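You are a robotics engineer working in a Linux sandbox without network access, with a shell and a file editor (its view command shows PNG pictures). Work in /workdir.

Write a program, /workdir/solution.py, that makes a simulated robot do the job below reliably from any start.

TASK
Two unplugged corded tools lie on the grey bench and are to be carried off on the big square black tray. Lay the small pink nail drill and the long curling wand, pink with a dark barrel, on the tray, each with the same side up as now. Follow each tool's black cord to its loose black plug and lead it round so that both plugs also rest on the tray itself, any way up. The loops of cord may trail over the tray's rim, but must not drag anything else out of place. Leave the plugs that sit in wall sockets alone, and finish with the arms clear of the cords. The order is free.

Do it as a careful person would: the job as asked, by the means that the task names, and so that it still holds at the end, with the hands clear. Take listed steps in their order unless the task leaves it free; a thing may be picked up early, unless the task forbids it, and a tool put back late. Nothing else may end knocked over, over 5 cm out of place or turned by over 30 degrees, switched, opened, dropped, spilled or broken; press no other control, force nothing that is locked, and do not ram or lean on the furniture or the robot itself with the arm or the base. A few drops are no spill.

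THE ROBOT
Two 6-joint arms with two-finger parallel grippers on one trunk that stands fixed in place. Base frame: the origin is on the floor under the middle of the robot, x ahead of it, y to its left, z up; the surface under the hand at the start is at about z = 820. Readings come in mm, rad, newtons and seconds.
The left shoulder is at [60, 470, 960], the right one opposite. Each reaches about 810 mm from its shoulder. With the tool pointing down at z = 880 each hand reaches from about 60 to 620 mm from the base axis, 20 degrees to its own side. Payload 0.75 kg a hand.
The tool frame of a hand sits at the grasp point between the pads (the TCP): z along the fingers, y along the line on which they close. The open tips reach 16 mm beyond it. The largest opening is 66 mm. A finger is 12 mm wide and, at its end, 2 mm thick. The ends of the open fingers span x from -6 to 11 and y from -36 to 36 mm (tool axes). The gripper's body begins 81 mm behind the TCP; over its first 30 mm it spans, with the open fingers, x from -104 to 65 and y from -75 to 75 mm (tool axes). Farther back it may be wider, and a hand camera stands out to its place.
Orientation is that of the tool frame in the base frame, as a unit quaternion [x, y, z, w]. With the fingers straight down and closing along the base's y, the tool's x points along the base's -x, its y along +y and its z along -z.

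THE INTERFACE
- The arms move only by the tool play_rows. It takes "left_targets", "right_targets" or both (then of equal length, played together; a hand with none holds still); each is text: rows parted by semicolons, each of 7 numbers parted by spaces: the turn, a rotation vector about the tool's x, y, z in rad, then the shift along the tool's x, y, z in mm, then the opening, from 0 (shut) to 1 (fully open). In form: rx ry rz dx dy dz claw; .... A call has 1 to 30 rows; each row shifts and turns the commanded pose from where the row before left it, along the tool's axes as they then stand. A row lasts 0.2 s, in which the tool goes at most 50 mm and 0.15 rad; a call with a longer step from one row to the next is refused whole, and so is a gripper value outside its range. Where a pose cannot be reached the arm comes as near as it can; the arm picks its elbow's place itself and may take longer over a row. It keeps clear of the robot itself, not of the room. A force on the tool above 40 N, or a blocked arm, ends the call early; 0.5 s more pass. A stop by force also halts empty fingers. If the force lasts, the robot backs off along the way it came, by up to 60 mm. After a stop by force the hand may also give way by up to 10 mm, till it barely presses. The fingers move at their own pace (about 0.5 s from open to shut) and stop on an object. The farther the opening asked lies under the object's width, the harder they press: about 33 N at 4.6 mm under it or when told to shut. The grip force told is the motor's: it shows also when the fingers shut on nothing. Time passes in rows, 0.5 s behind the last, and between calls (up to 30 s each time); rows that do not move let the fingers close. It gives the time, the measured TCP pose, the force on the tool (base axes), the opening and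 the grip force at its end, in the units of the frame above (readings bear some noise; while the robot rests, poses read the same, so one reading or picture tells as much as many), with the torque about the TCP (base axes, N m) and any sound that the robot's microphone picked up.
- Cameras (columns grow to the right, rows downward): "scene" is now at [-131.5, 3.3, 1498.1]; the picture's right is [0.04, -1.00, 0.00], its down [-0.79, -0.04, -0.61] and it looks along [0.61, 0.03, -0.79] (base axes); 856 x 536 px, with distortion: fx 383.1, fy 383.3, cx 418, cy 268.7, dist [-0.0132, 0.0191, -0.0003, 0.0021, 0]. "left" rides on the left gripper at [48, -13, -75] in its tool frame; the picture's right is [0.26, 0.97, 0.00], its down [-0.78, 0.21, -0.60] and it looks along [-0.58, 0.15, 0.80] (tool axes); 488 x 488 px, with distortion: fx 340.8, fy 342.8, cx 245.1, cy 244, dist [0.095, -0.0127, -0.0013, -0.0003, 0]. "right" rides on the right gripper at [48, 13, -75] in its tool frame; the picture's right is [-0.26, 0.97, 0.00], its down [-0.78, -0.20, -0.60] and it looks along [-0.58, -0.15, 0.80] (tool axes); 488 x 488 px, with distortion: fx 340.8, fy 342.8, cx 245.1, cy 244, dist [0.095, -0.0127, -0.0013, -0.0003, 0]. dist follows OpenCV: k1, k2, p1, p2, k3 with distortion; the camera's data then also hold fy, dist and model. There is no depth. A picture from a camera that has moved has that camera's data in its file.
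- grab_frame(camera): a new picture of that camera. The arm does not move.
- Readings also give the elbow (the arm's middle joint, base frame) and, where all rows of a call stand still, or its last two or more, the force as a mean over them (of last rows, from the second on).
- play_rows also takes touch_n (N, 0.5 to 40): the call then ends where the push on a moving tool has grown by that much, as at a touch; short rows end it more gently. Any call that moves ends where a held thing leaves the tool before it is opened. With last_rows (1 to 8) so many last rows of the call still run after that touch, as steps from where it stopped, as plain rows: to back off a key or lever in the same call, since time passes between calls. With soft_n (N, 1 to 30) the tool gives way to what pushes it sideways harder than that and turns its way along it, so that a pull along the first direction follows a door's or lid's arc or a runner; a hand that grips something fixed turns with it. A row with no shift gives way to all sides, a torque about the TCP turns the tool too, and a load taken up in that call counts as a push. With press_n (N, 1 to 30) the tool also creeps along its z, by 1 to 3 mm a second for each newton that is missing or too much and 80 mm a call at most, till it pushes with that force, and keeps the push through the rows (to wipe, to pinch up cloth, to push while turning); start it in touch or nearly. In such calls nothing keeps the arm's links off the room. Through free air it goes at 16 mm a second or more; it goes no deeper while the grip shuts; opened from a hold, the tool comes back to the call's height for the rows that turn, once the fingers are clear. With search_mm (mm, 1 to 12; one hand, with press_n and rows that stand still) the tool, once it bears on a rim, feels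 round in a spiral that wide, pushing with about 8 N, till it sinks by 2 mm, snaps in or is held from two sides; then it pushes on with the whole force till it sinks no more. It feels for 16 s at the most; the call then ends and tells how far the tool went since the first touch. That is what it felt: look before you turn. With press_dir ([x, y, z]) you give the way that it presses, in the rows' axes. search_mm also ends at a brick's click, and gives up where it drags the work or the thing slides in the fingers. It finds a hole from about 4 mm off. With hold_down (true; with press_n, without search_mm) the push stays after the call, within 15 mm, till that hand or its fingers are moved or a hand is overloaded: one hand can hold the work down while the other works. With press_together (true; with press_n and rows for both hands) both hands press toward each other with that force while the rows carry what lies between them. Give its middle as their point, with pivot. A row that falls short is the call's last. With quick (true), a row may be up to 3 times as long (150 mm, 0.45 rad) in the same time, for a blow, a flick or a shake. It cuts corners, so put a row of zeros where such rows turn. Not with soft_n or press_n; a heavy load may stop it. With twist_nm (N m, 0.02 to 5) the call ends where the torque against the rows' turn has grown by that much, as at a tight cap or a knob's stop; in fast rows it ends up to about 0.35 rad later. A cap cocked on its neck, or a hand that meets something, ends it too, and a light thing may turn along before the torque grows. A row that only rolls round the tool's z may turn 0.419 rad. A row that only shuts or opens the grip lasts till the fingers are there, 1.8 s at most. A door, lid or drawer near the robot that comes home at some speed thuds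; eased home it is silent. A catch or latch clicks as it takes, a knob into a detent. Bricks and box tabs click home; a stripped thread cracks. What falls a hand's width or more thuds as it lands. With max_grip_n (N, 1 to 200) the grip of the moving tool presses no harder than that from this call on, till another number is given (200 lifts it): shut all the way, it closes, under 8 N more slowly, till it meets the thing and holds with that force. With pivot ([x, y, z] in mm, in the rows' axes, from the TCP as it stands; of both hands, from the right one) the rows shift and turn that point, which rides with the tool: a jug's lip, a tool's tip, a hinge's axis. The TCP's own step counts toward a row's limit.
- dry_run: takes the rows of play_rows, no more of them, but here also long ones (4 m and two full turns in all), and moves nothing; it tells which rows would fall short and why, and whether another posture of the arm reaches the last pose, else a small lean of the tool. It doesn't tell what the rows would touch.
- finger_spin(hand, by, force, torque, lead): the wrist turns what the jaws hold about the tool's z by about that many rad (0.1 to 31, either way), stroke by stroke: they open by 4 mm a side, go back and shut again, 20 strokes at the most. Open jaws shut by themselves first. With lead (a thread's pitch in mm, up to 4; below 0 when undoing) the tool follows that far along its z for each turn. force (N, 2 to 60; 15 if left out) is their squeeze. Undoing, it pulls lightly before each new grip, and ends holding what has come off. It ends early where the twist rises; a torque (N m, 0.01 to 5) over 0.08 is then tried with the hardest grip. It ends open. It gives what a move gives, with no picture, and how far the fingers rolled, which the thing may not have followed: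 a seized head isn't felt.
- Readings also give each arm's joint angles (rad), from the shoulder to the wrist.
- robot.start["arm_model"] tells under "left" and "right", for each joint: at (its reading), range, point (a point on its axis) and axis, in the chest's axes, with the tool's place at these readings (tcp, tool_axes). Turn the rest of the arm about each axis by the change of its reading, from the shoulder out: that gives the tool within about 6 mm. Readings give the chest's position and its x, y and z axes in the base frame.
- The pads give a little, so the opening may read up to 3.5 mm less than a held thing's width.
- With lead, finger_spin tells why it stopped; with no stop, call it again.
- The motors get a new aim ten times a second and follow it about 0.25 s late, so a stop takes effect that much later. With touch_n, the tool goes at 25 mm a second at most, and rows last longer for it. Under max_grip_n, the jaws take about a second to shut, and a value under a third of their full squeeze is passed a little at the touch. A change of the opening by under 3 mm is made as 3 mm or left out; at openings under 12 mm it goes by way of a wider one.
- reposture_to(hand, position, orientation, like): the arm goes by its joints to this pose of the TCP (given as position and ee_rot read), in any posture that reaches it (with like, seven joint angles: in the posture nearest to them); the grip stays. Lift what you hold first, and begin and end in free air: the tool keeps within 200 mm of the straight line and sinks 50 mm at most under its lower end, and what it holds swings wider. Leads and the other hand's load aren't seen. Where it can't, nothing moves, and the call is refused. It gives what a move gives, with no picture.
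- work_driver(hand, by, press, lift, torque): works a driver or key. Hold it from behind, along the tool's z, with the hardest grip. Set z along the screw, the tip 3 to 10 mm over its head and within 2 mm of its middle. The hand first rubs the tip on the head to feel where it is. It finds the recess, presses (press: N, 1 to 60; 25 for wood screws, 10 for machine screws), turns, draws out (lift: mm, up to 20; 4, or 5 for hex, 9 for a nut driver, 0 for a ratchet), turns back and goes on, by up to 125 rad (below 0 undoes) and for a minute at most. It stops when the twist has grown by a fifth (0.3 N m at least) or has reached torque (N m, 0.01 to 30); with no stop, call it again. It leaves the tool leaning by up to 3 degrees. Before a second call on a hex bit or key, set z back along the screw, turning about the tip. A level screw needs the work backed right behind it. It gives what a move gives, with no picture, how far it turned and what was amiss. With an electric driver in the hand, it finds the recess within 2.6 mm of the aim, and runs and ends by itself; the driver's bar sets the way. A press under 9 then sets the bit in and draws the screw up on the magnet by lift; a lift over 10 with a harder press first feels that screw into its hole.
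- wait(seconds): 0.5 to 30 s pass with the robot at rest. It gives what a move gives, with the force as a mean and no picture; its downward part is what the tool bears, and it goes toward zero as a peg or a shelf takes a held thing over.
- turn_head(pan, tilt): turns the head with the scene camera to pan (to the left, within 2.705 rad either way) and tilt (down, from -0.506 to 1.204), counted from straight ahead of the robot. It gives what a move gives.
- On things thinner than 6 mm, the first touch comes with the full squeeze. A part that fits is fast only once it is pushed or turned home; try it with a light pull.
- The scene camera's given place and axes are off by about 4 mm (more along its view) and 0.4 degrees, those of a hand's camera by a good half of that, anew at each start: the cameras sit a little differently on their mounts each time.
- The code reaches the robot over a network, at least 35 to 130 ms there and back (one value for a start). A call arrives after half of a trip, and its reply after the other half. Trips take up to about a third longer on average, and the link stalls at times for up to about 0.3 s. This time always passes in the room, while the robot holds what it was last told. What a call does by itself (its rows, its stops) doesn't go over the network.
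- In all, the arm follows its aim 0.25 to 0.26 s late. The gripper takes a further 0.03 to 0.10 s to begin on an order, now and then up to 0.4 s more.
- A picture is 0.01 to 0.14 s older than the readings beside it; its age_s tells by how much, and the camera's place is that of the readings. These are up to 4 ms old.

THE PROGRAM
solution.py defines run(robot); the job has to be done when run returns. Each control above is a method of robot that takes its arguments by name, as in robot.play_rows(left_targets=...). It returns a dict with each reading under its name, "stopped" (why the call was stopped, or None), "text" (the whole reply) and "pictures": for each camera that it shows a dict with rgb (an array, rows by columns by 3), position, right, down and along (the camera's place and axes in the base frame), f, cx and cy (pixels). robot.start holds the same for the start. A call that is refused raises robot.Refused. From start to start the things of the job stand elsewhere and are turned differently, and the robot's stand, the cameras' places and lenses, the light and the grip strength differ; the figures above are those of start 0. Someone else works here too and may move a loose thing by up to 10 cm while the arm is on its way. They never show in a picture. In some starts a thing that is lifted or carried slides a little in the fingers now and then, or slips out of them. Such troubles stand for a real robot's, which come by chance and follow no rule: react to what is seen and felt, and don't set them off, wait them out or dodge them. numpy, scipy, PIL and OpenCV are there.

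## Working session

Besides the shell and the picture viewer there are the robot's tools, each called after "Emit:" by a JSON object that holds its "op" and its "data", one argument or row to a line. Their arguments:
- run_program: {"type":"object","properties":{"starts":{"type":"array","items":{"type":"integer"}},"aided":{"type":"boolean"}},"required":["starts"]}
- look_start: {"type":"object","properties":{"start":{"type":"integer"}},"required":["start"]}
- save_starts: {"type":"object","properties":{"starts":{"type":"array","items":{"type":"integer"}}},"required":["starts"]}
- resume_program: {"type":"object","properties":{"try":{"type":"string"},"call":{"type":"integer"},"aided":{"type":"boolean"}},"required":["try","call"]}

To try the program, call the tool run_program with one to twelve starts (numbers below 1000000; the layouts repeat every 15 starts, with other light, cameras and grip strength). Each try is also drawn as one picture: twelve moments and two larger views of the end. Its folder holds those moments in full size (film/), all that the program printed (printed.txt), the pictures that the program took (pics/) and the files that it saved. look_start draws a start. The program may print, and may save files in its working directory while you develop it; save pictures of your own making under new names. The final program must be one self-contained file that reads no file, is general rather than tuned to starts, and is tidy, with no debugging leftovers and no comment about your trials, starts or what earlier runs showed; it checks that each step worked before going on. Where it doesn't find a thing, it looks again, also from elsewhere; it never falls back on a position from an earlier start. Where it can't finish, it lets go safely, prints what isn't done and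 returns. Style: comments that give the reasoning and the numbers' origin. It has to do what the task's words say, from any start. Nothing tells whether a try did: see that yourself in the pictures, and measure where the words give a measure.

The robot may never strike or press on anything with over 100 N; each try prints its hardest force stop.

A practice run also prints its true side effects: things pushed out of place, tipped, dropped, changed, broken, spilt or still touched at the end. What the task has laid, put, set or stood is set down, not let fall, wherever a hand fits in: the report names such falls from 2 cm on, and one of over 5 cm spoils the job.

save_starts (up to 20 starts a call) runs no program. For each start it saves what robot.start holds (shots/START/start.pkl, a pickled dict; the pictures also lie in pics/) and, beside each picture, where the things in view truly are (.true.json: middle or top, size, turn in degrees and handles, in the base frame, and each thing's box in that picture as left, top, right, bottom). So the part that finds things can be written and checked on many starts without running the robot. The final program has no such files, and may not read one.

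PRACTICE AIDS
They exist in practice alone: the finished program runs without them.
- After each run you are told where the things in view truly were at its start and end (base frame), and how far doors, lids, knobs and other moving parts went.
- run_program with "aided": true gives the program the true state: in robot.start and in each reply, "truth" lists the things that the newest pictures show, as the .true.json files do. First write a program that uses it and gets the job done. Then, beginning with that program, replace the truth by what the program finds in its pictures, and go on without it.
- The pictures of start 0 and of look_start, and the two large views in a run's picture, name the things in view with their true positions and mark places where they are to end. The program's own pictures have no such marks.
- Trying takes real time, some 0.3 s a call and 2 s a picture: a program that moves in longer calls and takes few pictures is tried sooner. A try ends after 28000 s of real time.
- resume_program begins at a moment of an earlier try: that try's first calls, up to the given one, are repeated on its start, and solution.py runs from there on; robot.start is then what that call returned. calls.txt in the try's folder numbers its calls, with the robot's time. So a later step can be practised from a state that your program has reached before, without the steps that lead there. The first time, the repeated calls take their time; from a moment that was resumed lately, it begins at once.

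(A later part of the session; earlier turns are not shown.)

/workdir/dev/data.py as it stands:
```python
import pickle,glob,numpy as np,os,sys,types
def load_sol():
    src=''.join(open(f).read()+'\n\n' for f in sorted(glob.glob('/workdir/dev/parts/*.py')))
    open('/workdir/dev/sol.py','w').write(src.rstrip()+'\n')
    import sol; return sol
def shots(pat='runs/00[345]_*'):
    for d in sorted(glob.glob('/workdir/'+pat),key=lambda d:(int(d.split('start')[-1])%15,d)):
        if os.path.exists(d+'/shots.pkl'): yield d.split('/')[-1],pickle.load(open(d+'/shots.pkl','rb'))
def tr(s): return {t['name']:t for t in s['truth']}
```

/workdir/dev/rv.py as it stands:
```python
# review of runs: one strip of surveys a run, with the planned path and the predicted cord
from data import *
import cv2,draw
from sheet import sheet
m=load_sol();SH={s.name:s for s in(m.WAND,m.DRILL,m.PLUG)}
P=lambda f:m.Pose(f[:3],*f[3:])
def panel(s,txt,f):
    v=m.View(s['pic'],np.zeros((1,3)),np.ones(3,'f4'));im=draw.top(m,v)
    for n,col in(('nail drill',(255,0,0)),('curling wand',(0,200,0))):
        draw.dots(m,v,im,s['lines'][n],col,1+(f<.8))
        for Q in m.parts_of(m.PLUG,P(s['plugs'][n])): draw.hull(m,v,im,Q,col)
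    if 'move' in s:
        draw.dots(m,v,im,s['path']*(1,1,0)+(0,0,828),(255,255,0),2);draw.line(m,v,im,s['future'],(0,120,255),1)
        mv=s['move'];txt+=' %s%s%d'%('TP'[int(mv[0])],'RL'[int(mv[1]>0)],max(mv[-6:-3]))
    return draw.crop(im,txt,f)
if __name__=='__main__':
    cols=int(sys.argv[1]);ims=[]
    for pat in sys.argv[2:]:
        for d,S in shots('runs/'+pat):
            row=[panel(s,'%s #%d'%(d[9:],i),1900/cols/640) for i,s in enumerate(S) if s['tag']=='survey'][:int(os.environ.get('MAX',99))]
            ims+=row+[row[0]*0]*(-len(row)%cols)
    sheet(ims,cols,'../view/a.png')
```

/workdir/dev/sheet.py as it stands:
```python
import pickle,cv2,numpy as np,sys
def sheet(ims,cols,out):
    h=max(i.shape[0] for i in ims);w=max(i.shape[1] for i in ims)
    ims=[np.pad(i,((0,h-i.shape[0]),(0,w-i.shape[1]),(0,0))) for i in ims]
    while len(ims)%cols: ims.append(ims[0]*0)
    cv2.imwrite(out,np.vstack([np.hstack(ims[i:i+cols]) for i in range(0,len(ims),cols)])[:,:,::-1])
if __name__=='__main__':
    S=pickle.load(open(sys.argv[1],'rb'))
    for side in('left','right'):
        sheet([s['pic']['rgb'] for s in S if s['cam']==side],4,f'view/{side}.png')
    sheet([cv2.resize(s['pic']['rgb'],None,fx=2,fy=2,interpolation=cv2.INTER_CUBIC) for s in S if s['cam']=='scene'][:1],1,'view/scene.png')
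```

Emit:
{"op": "run_program", "data": {
  "starts": [128,129,122,110,126,157],
  "aided": true
}}

```text
start 128: the program ran to its end; ended at 14 s after 10 calls; force stops 0; side effects: none; picture: runs/016_start128/film.png
truly, at the start (base frame, mm): nail drill middle [367.0, 238.0, 834.0], turned -11.0 degrees; serving tray middle [420.0, 0.0, 827.0], turned 0.0 degrees; curling wand middle [357.0, -197.0, 841.0], turned -91.0 degrees; curling wand plug middle [466.0, -303.0, 841.0], turned -171.0 degrees; nail drill plug middle [613.0, 338.0, 841.0], turned -135.0 degrees; nail drill switch middle [363.0, 238.0, 851.0], turned to -12.0 degrees (shut -12.0, open 12.0); curling wand switch middle [426.0, -199.0, 865.0], turned to -12.0 degrees (shut -12.0, open 12.0); nail drill bit middle [462.0, 219.0, 834.0], turned to 0.0 degrees (shut 0.0, open 360.0); colour mixer paddle middle [662.0, 155.0, 1083.0], turned to 0.0 degrees (shut 0.0, open 360.0); colour mixer switch middle [604.0, 93.0, 841.0], turned to -12.0 degrees (shut -12.0, open 12.0); curling wand cord middle [636.0, -207.0, 828.0]; nail drill cord middle [410.0, 499.0, 831.0]; red tint pump middle [762.0, -85.0, 1023.0], slid to -0.0 (shut 0.0, open 14.0); sectioning clip lever middle [480.0, 495.0, 832.0], turned to -0.0 degrees (shut 0.0, open 30.0); sectioning clip middle [480.0, 495.0, 821.0], turned -93.0 degrees; sectioning clip lever middle [508.0, 495.0, 832.0], turned to -0.0 degrees (shut 0.0, open 30.0)
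truly, at the end (base frame, mm): nail drill middle [367.0, 238.0, 834.0], turned -11.0 degrees; serving tray middle [420.0, 0.0, 827.0], turned 0.0 degrees; curling wand middle [357.0, -197.0, 841.0], turned -91.0 degrees; curling wand plug middle [466.0, -303.0, 841.0], turned -171.0 degrees; nail drill plug middle [613.0, 338.0, 841.0], turned -135.0 degrees; nail drill cord middle [410.0, 499.0, 831.0]; sectioning clip lever middle [480.0, 495.0, 832.0], turned to -0.0 degrees (shut 0.0, open 30.0); colour scale tare button middle [504.0, -480.0, 839.0], slid to -0.0 (shut 0.0, open 2.0); sectioning clip middle [480.0, 495.0, 821.0], turned -93.0 degrees; sectioning clip lever middle [508.0, 495.0, 832.0], turned to -0.0 degrees (shut 0.0, open 30.0); sectioning clip middle [508.0, 495.0, 821.0], turned -91.0 degrees; sectioning clip lever middle [480.0, 605.0, 832.0], turned to -0.0 degrees (shut 0.0, open 30.0); nail drill switch middle [363.0, 238.0, 851.0], turned to -12.0 degrees (shut -12.0, open 12.0); sectioning clip middle [480.0, 605.0, 821.0], turned -92.0 degrees; sectioning clip lever middle [508.0, 605.0, 832.0], turned to -0.0 degrees (shut 0.0, open 30.0); sectioning clip middle [508.0, 605.0, 821.0], turned -85.0 degrees
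truly, parts that move: nail drill switch turns from -12 (shut) to 12 (open) degrees: -12 at the start, -12 to -12 on the way, -12 at the end; curling wand switch turns from -12 (shut) to 12 (open) degrees: -12 at the start, -12 to -12 on the way, -12 at the end; nail drill bit turns from 0 (shut) to 360 (open) degrees: 0 at the start, 0 to 0 on the way, 0 at the end; colour mixer paddle turns from 0 (shut) to 360 (open) degrees: 0 at the start, 0 to 0 on the way, 0 at the end; colour mixer switch turns from -12 (shut) to 12 (open) degrees: -12 at the start, -12 to -12 on the way, -12 at the end; red tint pump slides from 0 (shut) to 14 (open) mm: -0 at the start, -0 to -0 on the way, -0 at the end; sectioning clip lever turns from 0 (shut) to 30 (open) degrees: -0 at the start, -0 to -0 on the way, -0 at the end; sectioning clip lever turns from 0 (shut) to 30 (open) degrees: -0 at the start, -0 to -0 on the way, -0 at the end
Not done: cannot find the curling wand, so the job is left as it stands

start 129: the program ran to its end; ended at 249 s after 78 calls; force stops 0; side effects: none; picture: runs/016_start129/film.png
truly, at the start (base frame, mm): nail drill middle [290.0, 179.0, 834.0], turned 150.0 degrees; serving tray middle [420.0, -50.0, 827.0], turned 0.0 degrees; curling wand middle [416.0, -298.0, 841.0], turned -103.0 degrees; curling wand plug middle [269.0, -442.0, 841.0], turned -141.0 degrees; nail drill plug middle [457.0, 213.0, 841.0], turned -146.0 degrees; nail drill switch middle [294.0, 178.0, 851.0], turned to -12.0 degrees (shut -12.0, open 12.0); curling wand switch middle [484.0, -314.0, 865.0], turned to -12.0 degrees (shut -12.0, open 12.0); nail drill bit middle [206.0, 228.0, 834.0], turned to 0.0 degrees (shut 0.0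, open 360.0); nail drill cord middle [242.0, 217.0, 800.0]; curling wand cord middle [451.0, -465.0, 834.0]; colour mixer paddle middle [662.0, 105.0, 1083.0], turned to 0.0 degrees (shut 0.0, open 360.0); colour mixer switch middle [604.0, 43.0, 841.0], turned to -12.0 degrees (shut -12.0, open 12.0); colour scale tare button middle [504.0, -530.0, 839.0], slid to -0.0 (shut 0.0, open 2.0); colour scale middle [590.0, -475.0, 829.0], turned -90.0 degrees; developer pump middle [762.0, -295.0, 1023.0], slid to -0.0 (shut 0.0, open 14.0); red tint pump middle [762.0, -135.0, 1023.0], slid to -0.0 (shut 0.0, open 14.0)
truly, at the end (base frame, mm): nail drill middle [464.0, 8.0, 843.0], turned 154.0 degrees; serving tray middle [418.0, -47.0, 827.0], turned 1.0 degrees; curling wand middle [421.0, -34.0, 845.0], turned -133.0 degrees; curling wand plug middle [330.0, -113.0, 845.0], turned -162.0 degrees; nail drill plug middle [512.0, 52.0, 842.0], turned 169.0 degrees; sectioning clip lever middle [480.0, 445.0, 832.0], turned to -0.0 degrees (shut 0.0, open 30.0); sectioning clip middle [480.0, 445.0, 821.0], turned -93.0 degrees; colour scale tare button middle [504.0, -530.0, 839.0], slid to -0.0 (shut 0.0, open 2.0); sectioning clip lever middle [480.0, 555.0, 832.0], turned to -0.0 degrees (shut 0.0, open 30.0); sectioning clip lever middle [508.0, 445.0, 832.0], turned to -0.0 degrees (shut 0.0, open 30.0); sectioning clip middle [480.0, 555.0, 821.0], turned -92.0 degrees; sectioning clip middle [508.0, 445.0, 821.0], turned -91.0 degrees; sectioning clip lever middle [508.0, 555.0, 832.0], turned to -0.0 degrees (shut 0.0, open 30.0); sectioning clip middle [508.0, 555.0, 821.0], turned -85.0 degrees; curling wand cord middle [418.0, -212.0, 835.0]; colour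 scale middle [590.0, -475.0, 829.0], turned -90.0 degrees
truly, parts that move: nail drill switch turns from -12 (shut) to 12 (open) degrees: -12 at the start, -12 to -12 on the way, -12 at the end; curling wand switch turns from -12 (shut) to 12 (open) degrees: -12 at the start, -12 to -12 on the way, -12 at the end; nail drill bit turns from 0 (shut) to 360 (open) degrees: 0 at the start, 0 to 0 on the way, 0 at the end; colour mixer paddle turns from 0 (shut) to 360 (open) degrees: 0 at the start, 0 to 0 on the way, 0 at the end; colour mixer switch turns from -12 (shut) to 12 (open) degrees: -12 at the start, -12 to -12 on the way, -12 at the end; colour scale tare button slides from 0 (shut) to 2 (open) mm: -0 at the start, -0 to -0 on the way, -0 at the end; developer pump slides from 0 (shut) to 14 (open) mm: -0 at the start, -0 to -0 on the way, -0 at the end; red tint pump slides from 0 (shut) to 14 (open) mm: -0 at the start, -0 to -0 on the way, -0 at the end
Both tools and both plugs lie on the tray.

start 122: the program ran to its end; ended at 243 s after 76 calls; force stops 0; side effects: none; picture: runs/016_start122/film.png
truly, at the start (base frame, mm): nail drill middle [296.0, 354.0, 834.0], turned 163.0 degrees; serving tray middle [389.0, 96.0, 827.0], turned 102.0 degrees; curling wand middle [363.0, -347.0, 841.0], turned 162.0 degrees; curling wand plug middle [222.0, -385.0, 841.0], turned -50.0 degrees; nail drill plug middle [598.0, 341.0, 841.0], turned 130.0 degrees; nail drill switch middle [300.0, 353.0, 851.0], turned to -12.0 degrees (shut -12.0, open 12.0); nail drill cord middle [554.0, 224.0, 837.0]; colour mixer switch middle [604.0, 143.0, 841.0], turned to -12.0 degrees (shut -12.0, open 12.0); nail drill bit middle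 [203.0, 382.0, 834.0], turned to 0.0 degrees (shut 0.0, open 360.0); colour mixer paddle middle [662.0, 205.0, 1083.0], turned to 0.0 degrees (shut 0.0, open 360.0); curling wand switch middle [342.0, -413.0, 865.0], turned to -12.0 degrees (shut -12.0, open 12.0); colour scale tare button middle [504.0, -430.0, 839.0], slid to -0.0 (shut 0.0, open 2.0); sectioning clip lever middle [480.0, 545.0, 832.0], turned to -0.0 degrees (shut 0.0, open 30.0); colour scale middle [590.0, -375.0, 829.0], turned -90.0 degrees; sectioning clip middle [480.0, 545.0, 821.0], turned -93.0 degrees; sectioning clip lever middle [508.0, 545.0, 832.0], turned to -0.0 degrees (shut 0.0, open 30.0)
truly, at the end (base frame, mm): nail drill middle [434.0, 129.0, 841.0], turned 164.0 degrees; serving tray middle [389.0, 96.0, 827.0], turned 102.0 degrees; curling wand middle [372.0, 82.0, 845.0], turned -124.0 degrees; curling wand plug middle [343.0, -8.0, 841.0], turned 33.0 degrees; nail drill plug middle [423.0, 190.0, 845.0], turned -154.0 degrees; colour scale tare button middle [504.0, -430.0, 839.0], slid to -0.0 (shut 0.0, open 2.0); sectioning clip lever middle [480.0, 545.0, 832.0], turned to -0.0 degrees (shut 0.0, open 30.0); sectioning clip middle [480.0, 545.0, 821.0], turned -93.0 degrees; sectioning clip lever middle [508.0, 545.0, 832.0], turned to -0.0 degrees (shut 0.0, open 30.0); sectioning clip middle [508.0, 545.0, 821.0], turned -91.0 degrees; sectioning clip lever middle [480.0, 655.0, 832.0], turned to -0.0 degrees (shut 0.0, open 30.0); sectioning clip middle [480.0, 655.0, 821.0], turned -92.0 degrees; sectioning clip lever middle [508.0, 655.0, 832.0], turned to -0.0 degrees (shut 0.0, open 30.0); sectioning clip middle [508.0, 655.0, 821.0], turned -85.0 degrees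; colour scale middle [590.0, -375.0, 829.0], turned -90.0 degrees; curling wand cord middle [451.0, -181.0, 865.0]
truly, parts that move: nail drill switch turns from -12 (shut) to 12 (open) degrees: -12 at the start, -12 to -12 on the way, -12 at the end; colour mixer switch turns from -12 (shut) to 12 (open) degrees: -12 at the start, -12 to -11.7 on the way, -11.8 at the end; nail drill bit turns from 0 (shut) to 360 (open) degrees: 0 at the start, 0 to 0 on the way, -0 at the end; colour mixer paddle turns from 0 (shut) to 360 (open) degrees: 0 at the start, 0 to 0 on the way, 0 at the end; curling wand switch turns from -12 (shut) to 12 (open) degrees: -12 at the start, -12 to -12 on the way, -12 at the end; colour scale tare button slides from 0 (shut) to 2 (open) mm: -0 at the start, -0 to -0 on the way, -0 at the end; sectioning clip lever turns from 0 (shut) to 30 (open) degrees: -0 at the start, -0 to -0 on the way, -0 at the end; sectioning clip lever turns from 0 (shut) to 30 (open) degrees: -0 at the start, -0 to -0 on the way, -0 at the end
Both tools and both plugs lie on the tray.

start 110: the program ran to its end; ended at 269 s after 84 calls; force stops 0; side effects: none; picture: runs/016_start110/film.png
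truly, at the start (base frame, mm): nail drill middle [427.0, 368.0, 834.0], turned -37.0 degrees; serving tray middle [419.0, 10.0, 827.0], turned -20.0 degrees; curling wand middle [420.0, -231.0, 841.0], turned 91.0 degrees; curling wand plug middle [490.0, -398.0, 841.0], turned 72.0 degrees; nail drill plug middle [639.0, 341.0, 841.0], turned -18.0 degrees; curling wand switch middle [351.0, -232.0, 865.0], turned to -12.0 degrees (shut -12.0, open 12.0); curling wand cord middle [480.0, -214.0, 841.0]; nail drill switch middle [423.0, 369.0, 851.0], turned to -12.0 degrees (shut -12.0, open 12.0); nail drill bit middle [505.0, 310.0, 834.0], turned to -0.0 degrees (shut 0.0, open 360.0); nail drill cord middle [488.0, 441.0, 827.0]; colour mixer switch middle [654.0, 93.0, 841.0], turned to -12.0 degrees (shut -12.0, open 12.0); colour mixer paddle middle [712.0, 155.0, 1083.0], turned to 0.0 degrees (shut 0.0, open 360.0); sectioning clip lever middle [530.0, 495.0, 832.0], turned to -0.0 degrees (shut 0.0, open 30.0); sectioning clip middle [530.0, 495.0, 821.0], turned -93.0 degrees; sectioning clip lever middle [558.0, 495.0, 832.0], turned to -0.0 degrees (shut 0.0, open 30.0); sectioning clip middle [558.0, 495.0, 821.0], turned -91.0 degrees
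truly, at the end (base frame, mm): nail drill middle [478.0, 76.0, 838.0], turned -42.0 degrees; serving tray middle [419.0, 10.0, 827.0], turned -20.0 degrees; curling wand middle [426.0, 9.0, 845.0], turned 21.0 degrees; curling wand plug middle [377.0, -64.0, 845.0], turned 8.0 degrees; nail drill plug middle [350.0, 17.0, 847.0], turned -105.0 degrees; sectioning clip lever middle [531.0, 495.0, 832.0], turned to -0.0 degrees (shut 0.0, open 30.0); colour scale tare button middle [554.0, -480.0, 839.0], slid to -0.0 (shut 0.0, open 2.0); sectioning clip middle [531.0, 495.0, 821.0], turned -94.0 degrees; sectioning clip lever middle [558.0, 495.0, 832.0], turned to -0.0 degrees (shut 0.0, open 30.0); sectioning clip lever middle [529.0, 605.0, 832.0], turned to -0.0 degrees (shut 0.0, open 30.0); sectioning clip middle [558.0, 495.0, 821.0], turned -91.0 degrees; sectioning clip middle [529.0, 605.0, 821.0], turned -94.0 degrees; sectioning clip lever middle [558.0, 605.0, 832.0], turned to -0.0 degrees (shut 0.0, open 30.0); sectioning clip middle [558.0, 605.0, 821.0], turned -85.0 degrees; nail drill cord middle [414.0, 198.0, 835.0]; colour scale middle [640.0, -425.0, 829.0], turned -90.0 degrees
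truly, parts that move: curling wand switch turns from -12 (shut) to 12 (open) degrees: -12 at the start, -12 to -12 on the way, -12 at the end; nail drill switch turns from -12 (shut) to 12 (open) degrees: -12 at the start, -12 to -12 on the way, -12 at the end; nail drill bit turns from 0 (shut) to 360 (open) degrees: -0 at the start, -0 to -0 on the way, 0 at the end; colour mixer switch turns from -12 (shut) to 12 (open) degrees: -12 at the start, -12 to -12 on the way, -12 at the end; colour mixer paddle turns from 0 (shut) to 360 (open) degrees: 0 at the start, 0 to 0 on the way, 0 at the end; sectioning clip lever turns from 0 (shut) to 30 (open) degrees: -0 at the start, -0 to -0 on the way, -0 at the end; sectioning clip lever turns from 0 (shut) to 30 (open) degrees: -0 at the start, -0 to -0 on the way, -0 at the end; sectioning clip lever turns from 0 (shut) to 30 (open) degrees: -0 at the start, -0 to -0 on the way, -0 at the end
Both tools and both plugs lie on the tray.

start 126: the program ran to its end; ended at 294 s after 91 calls; force stops 0; side effects: none; picture: runs/016_start126/film.png
truly, at the start (base frame, mm): nail drill middle [399.0, 325.0, 834.0], turned -158.0 degrees; serving tray middle [363.0, 46.0, 827.0], turned -88.0 degrees; curling wand middle [494.0, -230.0, 841.0], turned 93.0 degrees; curling wand plug middle [454.0, -403.0, 841.0], turned 27.0 degrees; nail drill plug middle [654.0, 386.0, 841.0], turned 94.0 degrees; nail drill bit middle [308.0, 289.0, 834.0], turned to -0.0 degrees (shut 0.0, open 360.0); curling wand switch middle [425.0, -234.0, 865.0], turned to -12.0 degrees (shut -12.0, open 12.0); nail drill switch middle [402.0, 327.0, 851.0], turned to -12.0 degrees (shut -12.0, open 12.0); curling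 wand cord middle [296.0, -388.0, 818.0]; colour mixer paddle middle [712.0, 205.0, 1083.0], turned to 0.0 degrees (shut 0.0, open 360.0); colour mixer switch middle [654.0, 143.0, 841.0], turned to -12.0 degrees (shut -12.0, open 12.0)
truly, at the end (base frame, mm): nail drill middle [269.0, 59.0, 840.0], turned -93.0 degrees; serving tray middle [363.0, 46.0, 827.0], turned -88.0 degrees; curling wand middle [392.0, 51.0, 845.0], turned 144.0 degrees; curling wand plug middle [445.0, -38.0, 845.0], turned 151.0 degrees; nail drill plug middle [367.0, 92.0, 840.0], turned -169.0 degrees; colour scale tare button middle [554.0, -430.0, 839.0], slid to -0.0 (shut 0.0, open 2.0); sectioning clip lever middle [530.0, 545.0, 832.0], turned to -0.0 degrees (shut 0.0, open 30.0); sectioning clip middle [530.0, 545.0, 821.0], turned -93.0 degrees; sectioning clip lever middle [558.0, 545.0, 832.0], turned to -0.0 degrees (shut 0.0, open 30.0); sectioning clip middle [558.0, 545.0, 821.0], turned -91.0 degrees; sectioning clip lever middle [530.0, 655.0, 832.0], turned to -0.0 degrees (shut 0.0, open 30.0); sectioning clip middle [530.0, 655.0, 821.0], turned -92.0 degrees; sectioning clip lever middle [558.0, 655.0, 832.0], turned to -0.0 degrees (shut 0.0, open 30.0); sectioning clip middle [558.0, 655.0, 821.0], turned -85.0 degrees; nail drill cord middle [486.0, 169.0, 868.0]; colour scale middle [640.0, -375.0, 829.0], turned -90.0 degrees
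truly, parts that move: nail drill bit turns from 0 (shut) to 360 (open) degrees: -0 at the start, -0 to -0 on the way, 0 at the end; curling wand switch turns from -12 (shut) to 12 (open) degrees: -12 at the start, -12 to -12 on the way, -12 at the end; nail drill switch turns from -12 (shut) to 12 (open) degrees: -12 at the start, -12 to -12 on the way, -12 at the end; colour mixer paddle turns from 0 (shut) to 360 (open) degrees: 0 at the start, 0 to 0 on the way, 0 at the end; colour mixer switch turns from -12 (shut) to 12 (open) degrees: -12 at the start, -12 to -12 on the way, -12 at the end; sectioning clip lever turns from 0 (shut) to 30 (open) degrees: -0 at the start, -0 to -0 on the way, -0 at the end; sectioning clip lever turns from 0 (shut) to 30 (open) degrees: -0 at the start, -0 to -0 on the way, -0 at the end; sectioning clip lever turns from 0 (shut) to 30 (open) degrees: -0 at the start, -0 to -0 on the way, -0 at the end
Both tools and both plugs lie on the tray.

start 157: the program ran to its end; ended at 856 s after 231 calls; force stops 2, the hardest at 40 N; side effects: tea tray was pushed out of place; picture: runs/016_start157/film.png
truly, at the start (base frame, mm): nail drill middle [394.0, 388.0, 834.0], turned -164.0 degrees; serving tray middle [399.0, 112.0, 827.0], turned 9.0 degrees; curling wand middle [360.0, -282.0, 841.0], turned 52.0 degrees; curling wand plug middle [377.0, -443.0, 841.0], turned 115.0 degrees; nail drill plug middle [543.0, 421.0, 841.0], turned 73.0 degrees; curling wand switch middle [306.0, -239.0, 865.0], turned to -12.0 degrees (shut -12.0, open 12.0); curling wand cord middle [444.0, -192.0, 829.0]; nail drill bit middle [300.0, 361.0, 834.0], turned to -0.0 degrees (shut 0.0, open 360.0);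 nail drill switch middle [397.0, 390.0, 851.0], turned to -12.0 degrees (shut -12.0, open 12.0); nail drill cord middle [592.0, 250.0, 839.0]; colour mixer switch middle [654.0, 143.0, 841.0], turned to -12.0 degrees (shut -12.0, open 12.0); colour mixer paddle middle [712.0, 205.0, 1083.0], turned to 0.0 degrees (shut 0.0, open 360.0); sectioning clip lever middle [530.0, 545.0, 832.0], turned to -0.0 degrees (shut 0.0, open 30.0); sectioning clip middle [530.0, 545.0, 821.0], turned -93.0 degrees; sectioning clip lever middle [558.0, 545.0, 832.0], turned to -0.0 degrees (shut 0.0, open 30.0); sectioning clip middle [558.0, 545.0, 821.0], turned -91.0 degrees
truly, at the end (base frame, mm): nail drill middle [382.0, 342.0, 838.0], turned -108.0 degrees; serving tray middle [366.0, 262.0, 827.0], turned 19.0 degrees; curling wand middle [306.0, 235.0, 845.0], turned -8.0 degrees; curling wand plug middle [420.0, 337.0, 846.0], turned -69.0 degrees; nail drill plug middle [418.0, 197.0, 845.0], turned -110.0 degrees; curling wand switch middle [316.0, 301.0, 876.0], turned to -12.0 degrees (shut -12.0, open 12.0); nail drill switch middle [382.0, 345.0, 855.0], turned to -12.0 degrees (shut -12.0, open 12.0); curling wand cord middle [460.0, 289.0, 864.0]; nail drill cord middle [498.0, 362.0, 839.0]; nail drill bit middle [352.0, 249.0, 838.0], turned to 201.9 degrees (shut 0.0, open 360.0); colour scale tare button middle [554.0, -430.0, 839.0], slid to -0.0 (shut 0.0, open 2.0); sectioning clip lever middle [545.0, 580.0, 832.0], turned to -0.0 degrees (shut 0.0, open 30.0); sectioning clip middle [545.0, 580.0, 821.0], turned -70.0 degrees; sectioning clip lever middle [567.0, 559.0, 832.0], turned to -0.0 degrees (shut 0.0, open 30.0); sectioning clip middle [567.0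, 559.0, 821.0], turned -73.0 degrees; sectioning clip lever middle [526.0, 677.0, 832.0], turned to -0.0 degrees (shut 0.0, open 30.0)
truly, parts that move: curling wand switch turns from -12 (shut) to 12 (open) degrees: -12 at the start, -12 to -11.3 on the way, -12 at the end; nail drill bit turns from 0 (shut) to 360 (open) degrees: -0 at the start, -0 to 221 on the way, 201.9 at the end; nail drill switch turns from -12 (shut) to 12 (open) degrees: -12 at the start, -12 to -12 on the way, -12 at the end; colour mixer switch turns from -12 (shut) to 12 (open) degrees: -12 at the start, -12 to -12 on the way, -12 at the end; colour mixer paddle turns from 0 (shut) to 360 (open) degrees: 0 at the start, 0 to 0 on the way, 0 at the end; sectioning clip lever turns from 0 (shut) to 30 (open) degrees: -0 at the start, -0 to -0 on the way, -0 at the end; sectioning clip lever turns from 0 (shut) to 30 (open) degrees: -0 at the start, -0 to -0 on the way, -0 at the end; sectioning clip lever turns from 0 (shut) to 30 (open) degrees: -0 at the start, -0 to -0 on the way, -0 at the end
Both tools and both plugs lie on the tray.
```

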